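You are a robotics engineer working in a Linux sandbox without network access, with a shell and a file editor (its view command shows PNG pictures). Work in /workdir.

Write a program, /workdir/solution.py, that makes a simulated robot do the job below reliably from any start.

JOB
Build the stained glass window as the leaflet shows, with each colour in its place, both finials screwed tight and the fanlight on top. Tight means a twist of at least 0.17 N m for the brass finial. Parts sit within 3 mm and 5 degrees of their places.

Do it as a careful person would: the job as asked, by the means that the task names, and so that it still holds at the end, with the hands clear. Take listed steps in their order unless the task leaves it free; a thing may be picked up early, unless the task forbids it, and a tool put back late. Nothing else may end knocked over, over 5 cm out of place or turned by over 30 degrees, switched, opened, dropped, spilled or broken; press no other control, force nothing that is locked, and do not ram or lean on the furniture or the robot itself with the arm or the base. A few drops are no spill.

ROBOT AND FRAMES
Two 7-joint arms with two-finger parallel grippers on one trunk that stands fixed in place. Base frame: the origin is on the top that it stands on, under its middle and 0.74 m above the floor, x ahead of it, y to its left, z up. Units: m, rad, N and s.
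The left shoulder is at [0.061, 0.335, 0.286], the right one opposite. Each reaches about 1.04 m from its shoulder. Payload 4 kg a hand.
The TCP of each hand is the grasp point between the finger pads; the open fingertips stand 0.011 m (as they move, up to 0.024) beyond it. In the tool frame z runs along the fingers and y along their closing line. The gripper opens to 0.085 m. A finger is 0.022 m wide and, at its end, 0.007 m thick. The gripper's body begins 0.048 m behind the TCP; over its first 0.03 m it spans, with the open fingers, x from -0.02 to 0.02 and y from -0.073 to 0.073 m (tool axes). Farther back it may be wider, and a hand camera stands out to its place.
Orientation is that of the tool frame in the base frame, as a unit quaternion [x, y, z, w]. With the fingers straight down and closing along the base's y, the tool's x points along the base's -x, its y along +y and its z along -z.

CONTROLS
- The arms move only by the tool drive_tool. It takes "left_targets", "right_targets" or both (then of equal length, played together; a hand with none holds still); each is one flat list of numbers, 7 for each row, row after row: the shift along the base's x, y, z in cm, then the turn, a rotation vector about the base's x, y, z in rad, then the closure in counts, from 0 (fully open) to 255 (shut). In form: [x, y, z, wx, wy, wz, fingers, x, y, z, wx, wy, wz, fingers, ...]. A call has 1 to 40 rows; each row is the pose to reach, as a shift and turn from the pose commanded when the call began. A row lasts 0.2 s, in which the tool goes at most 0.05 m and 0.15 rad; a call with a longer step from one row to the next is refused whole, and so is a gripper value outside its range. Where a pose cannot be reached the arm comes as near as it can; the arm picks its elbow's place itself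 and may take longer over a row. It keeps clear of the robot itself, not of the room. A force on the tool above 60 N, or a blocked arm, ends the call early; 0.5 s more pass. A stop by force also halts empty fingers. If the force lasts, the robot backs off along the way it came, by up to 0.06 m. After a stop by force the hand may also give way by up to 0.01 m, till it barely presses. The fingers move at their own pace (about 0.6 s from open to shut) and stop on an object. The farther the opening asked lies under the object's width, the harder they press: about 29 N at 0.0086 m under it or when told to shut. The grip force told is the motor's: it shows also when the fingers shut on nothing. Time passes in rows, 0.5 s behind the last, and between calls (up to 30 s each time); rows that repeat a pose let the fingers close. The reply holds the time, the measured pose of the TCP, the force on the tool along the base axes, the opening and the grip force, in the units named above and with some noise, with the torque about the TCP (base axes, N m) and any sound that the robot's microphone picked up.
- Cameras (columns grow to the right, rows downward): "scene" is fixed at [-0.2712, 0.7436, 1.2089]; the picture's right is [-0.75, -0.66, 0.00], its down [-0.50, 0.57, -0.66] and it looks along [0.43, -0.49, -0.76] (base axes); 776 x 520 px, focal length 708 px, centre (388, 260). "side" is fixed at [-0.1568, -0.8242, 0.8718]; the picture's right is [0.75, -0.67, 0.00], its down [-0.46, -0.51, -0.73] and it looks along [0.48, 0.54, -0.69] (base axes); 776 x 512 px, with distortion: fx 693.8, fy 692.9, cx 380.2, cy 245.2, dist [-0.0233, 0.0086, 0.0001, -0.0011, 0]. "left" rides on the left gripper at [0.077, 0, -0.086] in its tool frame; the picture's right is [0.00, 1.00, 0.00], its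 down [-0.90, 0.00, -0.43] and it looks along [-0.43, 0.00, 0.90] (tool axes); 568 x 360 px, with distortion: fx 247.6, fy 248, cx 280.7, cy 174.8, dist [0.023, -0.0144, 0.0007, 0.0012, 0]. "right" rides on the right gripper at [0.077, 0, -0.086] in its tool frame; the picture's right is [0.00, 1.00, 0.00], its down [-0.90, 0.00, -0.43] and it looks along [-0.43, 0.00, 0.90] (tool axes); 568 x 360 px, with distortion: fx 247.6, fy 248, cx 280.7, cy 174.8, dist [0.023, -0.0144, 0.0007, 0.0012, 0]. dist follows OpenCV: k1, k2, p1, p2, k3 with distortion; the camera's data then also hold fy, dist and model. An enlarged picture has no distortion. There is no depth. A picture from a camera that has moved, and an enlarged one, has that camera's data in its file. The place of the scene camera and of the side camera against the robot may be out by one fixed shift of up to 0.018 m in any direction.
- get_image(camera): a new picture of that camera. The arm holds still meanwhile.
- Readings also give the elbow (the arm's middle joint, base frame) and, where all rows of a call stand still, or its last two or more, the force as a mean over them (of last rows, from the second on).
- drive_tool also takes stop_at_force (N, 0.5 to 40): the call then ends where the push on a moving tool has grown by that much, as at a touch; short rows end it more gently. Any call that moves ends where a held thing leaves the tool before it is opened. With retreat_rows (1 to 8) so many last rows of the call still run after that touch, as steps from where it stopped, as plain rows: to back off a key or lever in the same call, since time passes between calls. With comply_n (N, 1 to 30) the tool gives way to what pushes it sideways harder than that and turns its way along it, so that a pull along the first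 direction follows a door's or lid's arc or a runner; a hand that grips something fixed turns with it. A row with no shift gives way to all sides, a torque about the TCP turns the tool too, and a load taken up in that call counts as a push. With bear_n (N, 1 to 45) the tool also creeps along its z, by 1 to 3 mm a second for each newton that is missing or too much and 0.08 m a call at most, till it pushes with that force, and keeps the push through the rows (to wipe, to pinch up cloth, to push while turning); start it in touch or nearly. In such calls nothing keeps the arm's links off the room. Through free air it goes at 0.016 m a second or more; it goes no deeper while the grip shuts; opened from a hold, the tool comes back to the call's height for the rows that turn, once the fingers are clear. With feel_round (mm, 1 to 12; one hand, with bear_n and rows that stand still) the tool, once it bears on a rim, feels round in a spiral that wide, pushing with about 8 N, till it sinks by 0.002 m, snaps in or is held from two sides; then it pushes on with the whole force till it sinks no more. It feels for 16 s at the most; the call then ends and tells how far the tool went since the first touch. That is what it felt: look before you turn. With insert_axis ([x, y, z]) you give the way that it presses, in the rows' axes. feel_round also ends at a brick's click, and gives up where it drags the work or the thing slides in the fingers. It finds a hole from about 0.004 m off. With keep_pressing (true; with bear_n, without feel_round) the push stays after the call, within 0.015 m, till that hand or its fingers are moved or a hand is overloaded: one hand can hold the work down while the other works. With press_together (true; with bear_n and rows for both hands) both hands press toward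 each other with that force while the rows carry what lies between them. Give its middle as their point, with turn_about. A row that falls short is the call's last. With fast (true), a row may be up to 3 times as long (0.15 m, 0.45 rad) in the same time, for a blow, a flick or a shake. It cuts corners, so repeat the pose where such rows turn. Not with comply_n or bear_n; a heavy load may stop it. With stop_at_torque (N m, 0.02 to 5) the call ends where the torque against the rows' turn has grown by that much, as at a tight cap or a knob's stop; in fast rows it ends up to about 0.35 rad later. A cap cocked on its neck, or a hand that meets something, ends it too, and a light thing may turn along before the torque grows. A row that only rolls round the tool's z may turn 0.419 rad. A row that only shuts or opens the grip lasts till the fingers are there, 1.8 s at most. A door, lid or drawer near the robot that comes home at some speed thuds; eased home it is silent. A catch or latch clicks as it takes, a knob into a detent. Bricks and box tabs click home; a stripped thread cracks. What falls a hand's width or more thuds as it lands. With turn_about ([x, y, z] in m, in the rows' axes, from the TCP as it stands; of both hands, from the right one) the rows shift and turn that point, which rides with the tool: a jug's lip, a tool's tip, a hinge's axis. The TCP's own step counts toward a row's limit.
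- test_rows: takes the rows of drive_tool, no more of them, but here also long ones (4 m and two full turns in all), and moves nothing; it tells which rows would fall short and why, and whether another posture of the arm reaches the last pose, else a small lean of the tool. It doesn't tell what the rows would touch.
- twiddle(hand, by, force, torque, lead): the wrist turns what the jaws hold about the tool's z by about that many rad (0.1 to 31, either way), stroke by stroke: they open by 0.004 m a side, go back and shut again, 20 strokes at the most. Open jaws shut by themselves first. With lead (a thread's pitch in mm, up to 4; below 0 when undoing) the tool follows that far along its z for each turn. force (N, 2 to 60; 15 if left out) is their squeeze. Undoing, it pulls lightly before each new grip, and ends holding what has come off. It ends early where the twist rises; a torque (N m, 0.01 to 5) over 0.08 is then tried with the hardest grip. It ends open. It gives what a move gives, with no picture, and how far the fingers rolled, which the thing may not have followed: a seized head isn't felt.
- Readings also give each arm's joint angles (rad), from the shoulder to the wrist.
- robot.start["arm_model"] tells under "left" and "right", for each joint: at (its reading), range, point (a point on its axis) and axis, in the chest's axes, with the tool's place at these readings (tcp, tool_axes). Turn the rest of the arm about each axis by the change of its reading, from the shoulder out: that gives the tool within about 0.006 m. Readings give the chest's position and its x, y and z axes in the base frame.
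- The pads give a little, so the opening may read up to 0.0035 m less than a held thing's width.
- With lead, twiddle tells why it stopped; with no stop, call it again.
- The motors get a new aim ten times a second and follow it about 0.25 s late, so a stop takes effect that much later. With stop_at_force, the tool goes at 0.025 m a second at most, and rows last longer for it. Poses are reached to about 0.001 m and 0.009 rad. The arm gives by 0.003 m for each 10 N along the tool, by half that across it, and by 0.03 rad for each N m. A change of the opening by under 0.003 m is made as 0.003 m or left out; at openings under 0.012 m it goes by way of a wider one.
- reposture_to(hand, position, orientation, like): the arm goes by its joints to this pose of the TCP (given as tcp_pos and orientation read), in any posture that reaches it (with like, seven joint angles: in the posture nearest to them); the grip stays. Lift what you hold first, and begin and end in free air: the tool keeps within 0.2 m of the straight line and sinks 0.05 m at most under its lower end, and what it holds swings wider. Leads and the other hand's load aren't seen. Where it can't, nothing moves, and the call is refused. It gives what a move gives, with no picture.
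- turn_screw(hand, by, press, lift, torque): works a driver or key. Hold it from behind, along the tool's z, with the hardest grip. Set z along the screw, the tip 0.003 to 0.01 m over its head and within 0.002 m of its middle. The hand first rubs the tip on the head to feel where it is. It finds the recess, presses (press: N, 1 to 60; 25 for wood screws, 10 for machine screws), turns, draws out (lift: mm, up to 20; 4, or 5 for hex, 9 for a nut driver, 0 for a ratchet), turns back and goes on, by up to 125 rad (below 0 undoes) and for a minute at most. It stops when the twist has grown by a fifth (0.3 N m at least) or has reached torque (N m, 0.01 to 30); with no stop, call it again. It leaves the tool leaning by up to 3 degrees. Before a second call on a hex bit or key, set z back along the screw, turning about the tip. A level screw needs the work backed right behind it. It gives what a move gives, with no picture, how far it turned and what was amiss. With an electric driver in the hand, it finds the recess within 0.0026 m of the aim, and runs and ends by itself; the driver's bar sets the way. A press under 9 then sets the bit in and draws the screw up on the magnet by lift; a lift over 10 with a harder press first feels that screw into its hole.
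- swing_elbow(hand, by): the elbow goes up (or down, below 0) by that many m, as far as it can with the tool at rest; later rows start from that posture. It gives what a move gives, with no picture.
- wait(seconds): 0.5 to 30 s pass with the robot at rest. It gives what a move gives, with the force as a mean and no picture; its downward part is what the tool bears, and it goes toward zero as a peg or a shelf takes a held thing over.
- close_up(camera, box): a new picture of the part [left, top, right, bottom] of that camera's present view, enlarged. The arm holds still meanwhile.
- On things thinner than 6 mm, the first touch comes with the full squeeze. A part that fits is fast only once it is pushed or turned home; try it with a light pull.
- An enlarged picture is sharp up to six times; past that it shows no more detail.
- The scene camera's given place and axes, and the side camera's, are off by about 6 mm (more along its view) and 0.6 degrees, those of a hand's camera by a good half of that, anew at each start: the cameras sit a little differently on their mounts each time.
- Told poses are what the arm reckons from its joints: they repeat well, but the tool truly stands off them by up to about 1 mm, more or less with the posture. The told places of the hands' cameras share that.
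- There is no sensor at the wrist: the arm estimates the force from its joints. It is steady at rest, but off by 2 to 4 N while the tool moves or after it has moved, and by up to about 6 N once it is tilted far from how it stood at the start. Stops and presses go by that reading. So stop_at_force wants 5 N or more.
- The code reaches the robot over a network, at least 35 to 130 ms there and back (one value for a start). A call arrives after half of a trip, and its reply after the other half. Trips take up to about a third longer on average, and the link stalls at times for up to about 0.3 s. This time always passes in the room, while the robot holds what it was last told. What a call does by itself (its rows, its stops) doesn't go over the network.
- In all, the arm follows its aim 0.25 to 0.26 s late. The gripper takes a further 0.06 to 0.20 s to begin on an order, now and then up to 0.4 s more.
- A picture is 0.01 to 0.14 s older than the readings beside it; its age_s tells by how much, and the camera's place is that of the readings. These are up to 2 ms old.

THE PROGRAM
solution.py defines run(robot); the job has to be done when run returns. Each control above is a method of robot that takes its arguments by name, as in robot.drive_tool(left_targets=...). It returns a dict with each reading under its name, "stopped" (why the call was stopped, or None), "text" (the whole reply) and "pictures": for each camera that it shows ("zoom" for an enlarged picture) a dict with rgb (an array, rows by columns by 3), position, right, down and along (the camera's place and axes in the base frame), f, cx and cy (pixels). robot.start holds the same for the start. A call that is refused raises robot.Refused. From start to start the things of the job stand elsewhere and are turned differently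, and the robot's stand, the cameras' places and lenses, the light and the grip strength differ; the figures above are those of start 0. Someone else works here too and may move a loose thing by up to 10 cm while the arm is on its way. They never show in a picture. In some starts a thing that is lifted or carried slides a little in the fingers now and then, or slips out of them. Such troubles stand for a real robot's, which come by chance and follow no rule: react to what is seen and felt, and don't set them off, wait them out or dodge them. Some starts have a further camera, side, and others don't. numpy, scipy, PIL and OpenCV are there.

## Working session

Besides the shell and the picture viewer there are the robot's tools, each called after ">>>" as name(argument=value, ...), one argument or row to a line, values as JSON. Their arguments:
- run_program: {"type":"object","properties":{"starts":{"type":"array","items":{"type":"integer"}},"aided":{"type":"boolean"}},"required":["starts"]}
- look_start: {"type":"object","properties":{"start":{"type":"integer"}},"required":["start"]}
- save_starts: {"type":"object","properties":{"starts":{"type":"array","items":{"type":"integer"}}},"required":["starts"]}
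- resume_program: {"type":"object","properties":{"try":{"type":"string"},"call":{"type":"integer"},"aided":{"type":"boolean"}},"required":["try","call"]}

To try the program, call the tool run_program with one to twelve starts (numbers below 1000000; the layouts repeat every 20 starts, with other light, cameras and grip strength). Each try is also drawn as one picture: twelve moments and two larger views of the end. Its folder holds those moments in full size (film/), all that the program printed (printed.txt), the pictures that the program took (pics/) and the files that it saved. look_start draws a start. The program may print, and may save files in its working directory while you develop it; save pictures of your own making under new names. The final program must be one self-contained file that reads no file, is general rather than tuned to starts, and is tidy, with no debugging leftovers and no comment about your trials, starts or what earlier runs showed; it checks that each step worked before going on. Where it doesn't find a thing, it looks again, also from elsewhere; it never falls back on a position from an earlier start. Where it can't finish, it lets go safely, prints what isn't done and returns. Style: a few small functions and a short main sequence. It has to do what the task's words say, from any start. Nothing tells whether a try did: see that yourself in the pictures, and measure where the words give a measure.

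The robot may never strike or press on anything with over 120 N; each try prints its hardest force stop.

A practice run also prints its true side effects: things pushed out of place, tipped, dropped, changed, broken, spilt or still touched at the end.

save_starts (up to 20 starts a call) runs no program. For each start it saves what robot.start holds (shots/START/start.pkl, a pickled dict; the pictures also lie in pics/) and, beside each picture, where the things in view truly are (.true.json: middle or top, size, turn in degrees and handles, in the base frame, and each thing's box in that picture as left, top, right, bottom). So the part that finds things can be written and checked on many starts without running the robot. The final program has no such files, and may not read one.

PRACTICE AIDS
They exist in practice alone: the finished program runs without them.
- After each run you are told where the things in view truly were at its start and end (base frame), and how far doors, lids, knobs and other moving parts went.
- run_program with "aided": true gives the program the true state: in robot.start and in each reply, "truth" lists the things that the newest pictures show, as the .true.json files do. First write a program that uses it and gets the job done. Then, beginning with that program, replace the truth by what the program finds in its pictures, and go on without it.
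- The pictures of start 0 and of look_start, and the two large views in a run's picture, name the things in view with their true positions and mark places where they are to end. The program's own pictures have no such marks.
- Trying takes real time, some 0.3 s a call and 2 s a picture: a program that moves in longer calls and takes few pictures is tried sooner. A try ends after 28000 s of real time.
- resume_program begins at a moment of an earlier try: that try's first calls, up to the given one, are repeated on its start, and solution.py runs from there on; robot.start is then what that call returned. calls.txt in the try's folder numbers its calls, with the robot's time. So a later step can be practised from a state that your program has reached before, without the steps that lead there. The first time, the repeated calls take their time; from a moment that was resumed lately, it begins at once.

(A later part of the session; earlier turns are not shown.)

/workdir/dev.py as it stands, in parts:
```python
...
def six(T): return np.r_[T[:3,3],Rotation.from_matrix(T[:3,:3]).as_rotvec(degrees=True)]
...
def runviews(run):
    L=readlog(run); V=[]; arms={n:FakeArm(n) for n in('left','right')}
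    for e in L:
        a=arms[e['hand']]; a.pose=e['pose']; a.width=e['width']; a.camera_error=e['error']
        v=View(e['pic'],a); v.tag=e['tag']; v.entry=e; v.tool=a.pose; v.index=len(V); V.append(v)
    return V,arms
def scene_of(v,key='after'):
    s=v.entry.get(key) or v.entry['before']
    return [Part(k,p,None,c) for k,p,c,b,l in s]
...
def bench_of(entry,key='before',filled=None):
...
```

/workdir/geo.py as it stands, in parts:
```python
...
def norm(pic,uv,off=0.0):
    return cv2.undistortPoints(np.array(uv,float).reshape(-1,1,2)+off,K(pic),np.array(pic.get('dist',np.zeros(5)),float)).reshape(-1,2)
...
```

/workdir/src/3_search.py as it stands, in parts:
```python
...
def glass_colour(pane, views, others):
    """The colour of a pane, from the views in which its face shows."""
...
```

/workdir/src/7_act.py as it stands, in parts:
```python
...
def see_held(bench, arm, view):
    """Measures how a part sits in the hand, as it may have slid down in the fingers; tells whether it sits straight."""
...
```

```bash
cd /workdir && cat > tmp/t81.py <<'E'
from dev import *
for run in ('036_start78','036_start79','036_start81','036_start82','037_start87','037_start88'):
    V,A=runviews(run); loose=[p for p in scene_of(V[28],'before') if p.kind not in('frame','leaflet')]
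    print(run,sum(p.colour==glass_colour(p,V[:28],loose) for p in loose if p.kind=='pane'),len(loose))
V,A=runviews('037_start87')
for i in (171,193):
    v=V[i]; b=bench_of(v.entry); arm=b.arms[1]; arm.camera_error=v.entry['error']; v.arm=arm
    S=[s for s in v.entry['before'] if s[3]=='right'][0]
    part=min(b.loose,key=lambda p:norm(p.pose-S[1])); part.bearer,part.local=arm,S[4]; arm.held=part
    l=part.local; print(see_held(b,arm,v),six(inv(l)@part.local))
E
./py tmp/t81.py; ./mk 'dict({"*": dict(limit=12, rand=dict(bar=0.2, rail=0.6, finial=0.4, fanlight=0.7), most=5, skip=["pane"], panes=0)})'
```

```text
036_start78 12 19
036_start79 12 19
036_start81 12 19
036_start82 12 19
037_start87 12 19
037_start88 12 19
True [ 0.46  0.1   0.28  0.03 -0.08  0.06]
True [ 0.67  0.12  0.04  0.04 -0.1   0.09]
```

>>> run_program(
  starts=[90,91,92,93,94,95],
)

```text
start 90: the program ran to its end; ended at 3094 s after 2230 calls; force stops 0; side effects: or fan was dropped, not set down; or rail was dropped, not set down; picture: runs/038_start90/film.png
truly, at the start (base frame, m): orosi window frame middle [0.385, 0.019, 0.103], turned -89.0 degrees; grooved bar middle [0.39, 0.37, 0.102], turned -90.0 degrees; grooved bar middle [0.39, 0.31, 0.102], turned -90.0 degrees; grooved bar middle [0.39, 0.25, 0.102], turned -90.0 degrees; red pane middle [0.405, -0.42, 0.033], turned -90.0 degrees; blue pane middle [0.405, -0.5, 0.033], turned -90.0 degrees; blue pane middle [0.48, -0.5, 0.033], turned -90.0 degrees; red pane middle [0.48, -0.34, 0.033], turned -90.0 degrees; yellow pane middle [0.33, -0.34, 0.033], turned -90.0 degrees; green pane middle [0.255, -0.42, 0.033], turned -90.0 degrees; green pane middle [0.33, -0.42, 0.033], turned -90.0 degrees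; yellow pane middle [0.48, -0.42, 0.033], turned -90.0 degrees; blue pane middle [0.405, -0.34, 0.033], turned -90.0 degrees; red pane middle [0.255, -0.34, 0.033], turned -90.0 degrees; red pane middle [0.33, -0.5, 0.033], turned -90.0 degrees; blue pane middle [0.254, -0.5, 0.033], turned -90.0 degrees
truly, at the end (base frame, m): orosi window frame middle [0.385, 0.019, 0.103], turned -89.0 degrees; grooved bar middle [0.383, 0.08, 0.099], turned 91.0 degrees; grooved bar middle [0.385, 0.019, 0.099], turned -89.0 degrees; grooved bar middle [0.386, -0.042, 0.099], turned -89.0 degrees; red pane middle [0.405, -0.42, 0.033], turned -90.0 degrees; blue pane middle [0.405, -0.5, 0.033], turned -90.0 degrees; blue pane middle [0.48, -0.5, 0.033], turned -90.0 degrees; red pane middle [0.48, -0.34, 0.033], turned -90.0 degrees; yellow pane middle [0.33, -0.34, 0.033], turned -90.0 degrees; green pane middle [0.255, -0.42, 0.033], turned -90.0 degrees; green pane middle [0.33, -0.42, 0.033], turned -90.0 degrees; yellow pane middle [0.48, -0.42, 0.033], turned -90.0 degrees; blue pane middle [0.405, -0.34, 0.033], turned -90.0 degrees; red pane middle [0.255, -0.34, 0.033], turned -90.0 degrees; red pane middle [0.33, -0.5, 0.033], turned -90.0 degrees; blue pane middle [0.254, -0.5, 0.033], turned -90.0 degrees

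start 91: the program ran to its end; ended at 2622 s after 1754 calls; force stops 0; side effects: none; picture: runs/038_start91/film.png
truly, at the start (base frame, m): orosi window frame middle [0.387, 0.02, 0.103], turned -89.0 degrees; grooved bar middle [0.39, 0.37, 0.102], turned -90.0 degrees; grooved bar middle [0.39, 0.31, 0.102], turned -90.0 degrees; grooved bar middle [0.39, 0.25, 0.102], turned -90.0 degrees; red pane middle [0.405, -0.42, 0.033], turned -90.0 degrees; blue pane middle [0.405, -0.5, 0.033], turned -90.0 degrees; blue pane middle [0.48, -0.5, 0.033], turned -90.0 degrees; red pane middle [0.48, -0.34, 0.033], turned -90.0 degrees; yellow pane middle [0.33, -0.34, 0.033], turned -90.0 degrees; green pane middle [0.255, -0.42, 0.033], turned -90.0 degrees; green pane middle [0.33, -0.42, 0.033], turned -90.0 degrees; yellow pane middle [0.48, -0.42, 0.033], turned -90.0 degrees; blue pane middle [0.405, -0.34, 0.033], turned -90.0 degrees; red pane middle [0.255, -0.34, 0.033], turned -90.0 degrees; red pane middle [0.33, -0.5, 0.033], turned -90.0 degrees; blue pane middle [0.254, -0.5, 0.033], turned -90.0 degrees
truly, at the end (base frame, m): orosi window frame middle [0.387, 0.02, 0.103], turned -90.0 degrees; grooved bar middle [0.386, 0.081, 0.099], turned 90.0 degrees; grooved bar middle [0.387, 0.02, 0.099], turned -90.0 degrees; grooved bar middle [0.387, -0.041, 0.099], turned -90.0 degrees; red pane middle [0.405, -0.42, 0.033], turned -90.0 degrees; blue pane middle [0.405, -0.5, 0.033], turned -90.0 degrees; blue pane middle [0.48, -0.5, 0.033], turned -90.0 degrees; red pane middle [0.48, -0.34, 0.033], turned -90.0 degrees; yellow pane middle [0.33, -0.34, 0.033], turned -90.0 degrees; green pane middle [0.255, -0.42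, 0.033], turned -90.0 degrees; green pane middle [0.33, -0.42, 0.033], turned -90.0 degrees; yellow pane middle [0.48, -0.42, 0.033], turned -90.0 degrees; blue pane middle [0.405, -0.34, 0.033], turned -90.0 degrees; red pane middle [0.255, -0.34, 0.033], turned -90.0 degrees; red pane middle [0.33, -0.5, 0.033], turned -90.0 degrees; blue pane middle [0.254, -0.5, 0.033], turned -90.0 degrees

start 92: the program ran to its end; ended at 2692 s after 1871 calls; force stops 0; side effects: none; picture: runs/038_start92/film.png
truly, at the start (base frame, m): orosi window frame middle [0.38, 0.02, 0.103], turned -90.0 degrees; grooved bar middle [0.39, 0.37, 0.102], turned -90.0 degrees; grooved bar middle [0.39, 0.31, 0.102], turned -90.0 degrees; grooved bar middle [0.39, 0.25, 0.102], turned -90.0 degrees; red pane middle [0.405, -0.42, 0.033], turned -90.0 degrees; blue pane middle [0.405, -0.5, 0.033], turned -90.0 degrees; blue pane middle [0.48, -0.5, 0.033], turned -90.0 degrees; red pane middle [0.48, -0.34, 0.033], turned -90.0 degrees; yellow pane middle [0.33, -0.34, 0.033], turned -90.0 degrees; green pane middle [0.255, -0.42, 0.033], turned -90.0 degrees; green pane middle [0.33, -0.42, 0.033], turned -90.0 degrees; yellow pane middle [0.48, -0.42, 0.033], turned -90.0 degrees; blue pane middle [0.405, -0.34, 0.033], turned -90.0 degrees; red pane middle [0.255, -0.34, 0.033], turned -90.0 degrees; red pane middle [0.33, -0.5, 0.033], turned -90.0 degrees; blue pane middle [0.254, -0.5, 0.033], turned -90.0 degrees
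truly, at the end (base frame, m): orosi window frame middle [0.38, 0.02, 0.103], turned -90.0 degrees; grooved bar middle [0.38, 0.081, 0.099], turned -90.0 degrees; grooved bar middle [0.38, -0.041, 0.099], turned -90.0 degrees; grooved bar middle [0.38, 0.02, 0.099], turned -90.0 degrees; red pane middle [0.405, -0.42, 0.033], turned -90.0 degrees; blue pane middle [0.405, -0.5, 0.033], turned -90.0 degrees; blue pane middle [0.48, -0.5, 0.033], turned -90.0 degrees; red pane middle [0.48, -0.34, 0.033], turned -90.0 degrees; yellow pane middle [0.33, -0.34, 0.033], turned -90.0 degrees; green pane middle [0.255, -0.42, 0.033], turned -90.0 degrees; green pane middle [0.33, -0.42, 0.033], turned -90.0 degrees; yellow pane middle [0.48, -0.42, 0.033], turned -90.0 degrees; blue pane middle [0.405, -0.34, 0.033], turned -90.0 degrees; red pane middle [0.255, -0.34, 0.033], turned -90.0 degrees; red pane middle [0.33, -0.5, 0.033], turned -90.0 degrees; blue pane middle [0.254, -0.5, 0.033], turned -90.0 degrees

start 93: the program ran to its end; ended at 1836 s after 1107 calls; force stops 0; side effects: none; picture: runs/038_start93/film.png
truly, at the start (base frame, m): orosi window frame middle [0.33, 0.02, 0.103], turned -90.0 degrees; grooved bar middle [0.34, 0.37, 0.102], turned -90.0 degrees; grooved bar middle [0.34, 0.31, 0.102], turned -90.0 degrees; grooved bar middle [0.34, 0.25, 0.102], turned -90.0 degrees; red pane middle [0.355, -0.42, 0.033], turned -90.0 degrees; blue pane middle [0.355, -0.5, 0.033], turned -90.0 degrees; blue pane middle [0.43, -0.5, 0.033], turned -90.0 degrees; red pane middle [0.43, -0.34, 0.033], turned -90.0 degrees; yellow pane middle [0.28, -0.34, 0.033], turned -90.0 degrees; green pane middle [0.205, -0.42,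 0.033], turned -90.0 degrees; green pane middle [0.28, -0.42, 0.033], turned -90.0 degrees; yellow pane middle [0.43, -0.42, 0.033], turned -90.0 degrees; blue pane middle [0.355, -0.34, 0.033], turned -90.0 degrees; red pane middle [0.205, -0.34, 0.033], turned -90.0 degrees; red pane middle [0.28, -0.5, 0.033], turned -90.0 degrees; blue pane middle [0.205, -0.5, 0.033], turned -90.0 degrees
truly, at the end (base frame, m): orosi window frame middle [0.332, 0.021, 0.103], turned -90.0 degrees; grooved bar middle [0.332, 0.082, 0.099], turned 90.0 degrees; grooved bar middle [0.332, 0.021, 0.099], turned -90.0 degrees; grooved bar middle [0.332, -0.04, 0.099], turned -90.0 degrees; red pane middle [0.355, -0.42, 0.033], turned -90.0 degrees; blue pane middle [0.355, -0.5, 0.033], turned -90.0 degrees; blue pane middle [0.43, -0.5, 0.033], turned -90.0 degrees; red pane middle [0.43, -0.34, 0.033], turned -90.0 degrees; yellow pane middle [0.28, -0.34, 0.033], turned -90.0 degrees; green pane middle [0.205, -0.42, 0.033], turned -90.0 degrees; green pane middle [0.28, -0.42, 0.033], turned -90.0 degrees; yellow pane middle [0.43, -0.42, 0.033], turned -90.0 degrees; blue pane middle [0.355, -0.34, 0.033], turned -90.0 degrees; red pane middle [0.205, -0.34, 0.033], turned -90.0 degrees; red pane middle [0.28, -0.5, 0.033], turned -90.0 degrees; blue pane middle [0.205, -0.5, 0.033], turned -90.0 degrees

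start 94: the program ran to its end; ended at 1772 s after 1280 calls; force stops 0; side effects: none; picture: runs/038_start94/film.png
truly, at the start (base frame, m): orosi window frame middle [0.38, 0.02, 0.103], turned -90.0 degrees; grooved bar middle [0.39, 0.37, 0.102], turned -90.0 degrees; grooved bar middle [0.39, 0.31, 0.102], turned -90.0 degrees; grooved bar middle [0.39, 0.25, 0.102], turned -90.0 degrees; red pane middle [0.405, -0.42, 0.033], turned -90.0 degrees; blue pane middle [0.405, -0.5, 0.033], turned -90.0 degrees; blue pane middle [0.48, -0.5, 0.033], turned -90.0 degrees; red pane middle [0.48, -0.34, 0.033], turned -90.0 degrees; yellow pane middle [0.33, -0.34, 0.033], turned -90.0 degrees; green pane middle [0.255, -0.42, 0.033], turned -90.0 degrees; green pane middle [0.33, -0.42, 0.033], turned -90.0 degrees; yellow pane middle [0.48, -0.42, 0.033], turned -90.0 degrees; blue pane middle [0.405, -0.34, 0.033], turned -90.0 degrees; red pane middle [0.255, -0.34, 0.033], turned -90.0 degrees; red pane middle [0.33, -0.5, 0.033], turned -90.0 degrees; blue pane middle [0.254, -0.5, 0.033], turned -90.0 degrees
truly, at the end (base frame, m): orosi window frame middle [0.412, 0.023, 0.103], turned -101.0 degrees; grooved bar middle [0.401, -0.036, 0.099], turned -101.0 degrees; grooved bar middle [0.412, 0.023, 0.099], turned -101.0 degrees; grooved bar middle [0.423, 0.083, 0.099], turned 79.0 degrees; red pane middle [0.405, -0.42, 0.033], turned -90.0 degrees; blue pane middle [0.405, -0.5, 0.033], turned -90.0 degrees; blue pane middle [0.48, -0.5, 0.033], turned -90.0 degrees; red pane middle [0.48, -0.34, 0.033], turned -90.0 degrees; yellow pane middle [0.33, -0.34, 0.033], turned -90.0 degrees; green pane middle [0.255,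 -0.42, 0.033], turned -90.0 degrees; green pane middle [0.33, -0.42, 0.033], turned -90.0 degrees; yellow pane middle [0.48, -0.42, 0.033], turned -90.0 degrees; blue pane middle [0.405, -0.34, 0.033], turned -90.0 degrees; red pane middle [0.255, -0.34, 0.033], turned -90.0 degrees; red pane middle [0.33, -0.5, 0.033], turned -90.0 degrees; blue pane middle [0.254, -0.5, 0.033], turned -90.0 degrees

start 95: the program ran to its end; ended at 2443 s after 1628 calls; force stops 0; side effects: none; picture: runs/038_start95/film.png
truly, at the start (base frame, m): orosi window frame middle [0.38, 0.02, 0.103], turned -90.0 degrees; grooved bar middle [0.39, 0.37, 0.102], turned -90.0 degrees; grooved bar middle [0.39, 0.31, 0.102], turned -90.0 degrees; grooved bar middle [0.39, 0.25, 0.102], turned -90.0 degrees; red pane middle [0.405, -0.42, 0.033], turned -90.0 degrees; blue pane middle [0.405, -0.5, 0.033], turned -90.0 degrees; blue pane middle [0.48, -0.5, 0.033], turned -90.0 degrees; red pane middle [0.48, -0.34, 0.033], turned -90.0 degrees; yellow pane middle [0.33, -0.34, 0.033], turned -90.0 degrees; green pane middle [0.255, -0.42, 0.033], turned -90.0 degrees; green pane middle [0.33, -0.42, 0.033], turned -90.0 degrees; yellow pane middle [0.48, -0.42, 0.033], turned -90.0 degrees; blue pane middle [0.405, -0.34, 0.033], turned -90.0 degrees; red pane middle [0.255, -0.34, 0.033], turned -90.0 degrees; red pane middle [0.33, -0.5, 0.033], turned -90.0 degrees; blue pane middle [0.254, -0.5, 0.033], turned -90.0 degrees
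truly, at the end (base frame, m): orosi window frame middle [0.38, 0.02, 0.103], turned -90.0 degrees; grooved bar middle [0.38, 0.02, 0.099], turned -90.0 degrees; grooved bar middle [0.38, 0.081, 0.099], turned 90.0 degrees; grooved bar middle [0.38, -0.041, 0.099], turned -90.0 degrees; red pane middle [0.405, -0.42, 0.033], turned -90.0 degrees; blue pane middle [0.405, -0.5, 0.033], turned -90.0 degrees; blue pane middle [0.48, -0.5, 0.033], turned -90.0 degrees; red pane middle [0.48, -0.34, 0.033], turned -90.0 degrees; yellow pane middle [0.33, -0.34, 0.033], turned -90.0 degrees; green pane middle [0.255, -0.42, 0.033], turned -90.0 degrees; green pane middle [0.33, -0.42, 0.033], turned -90.0 degrees; yellow pane middle [0.48, -0.42, 0.033], turned -90.0 degrees; blue pane middle [0.405, -0.34, 0.033], turned -90.0 degrees; red pane middle [0.255, -0.34, 0.033], turned -90.0 degrees; red pane middle [0.33, -0.5, 0.033], turned -90.0 degrees; blue pane middle [0.254, -0.5, 0.033], turned -90.0 degrees
```

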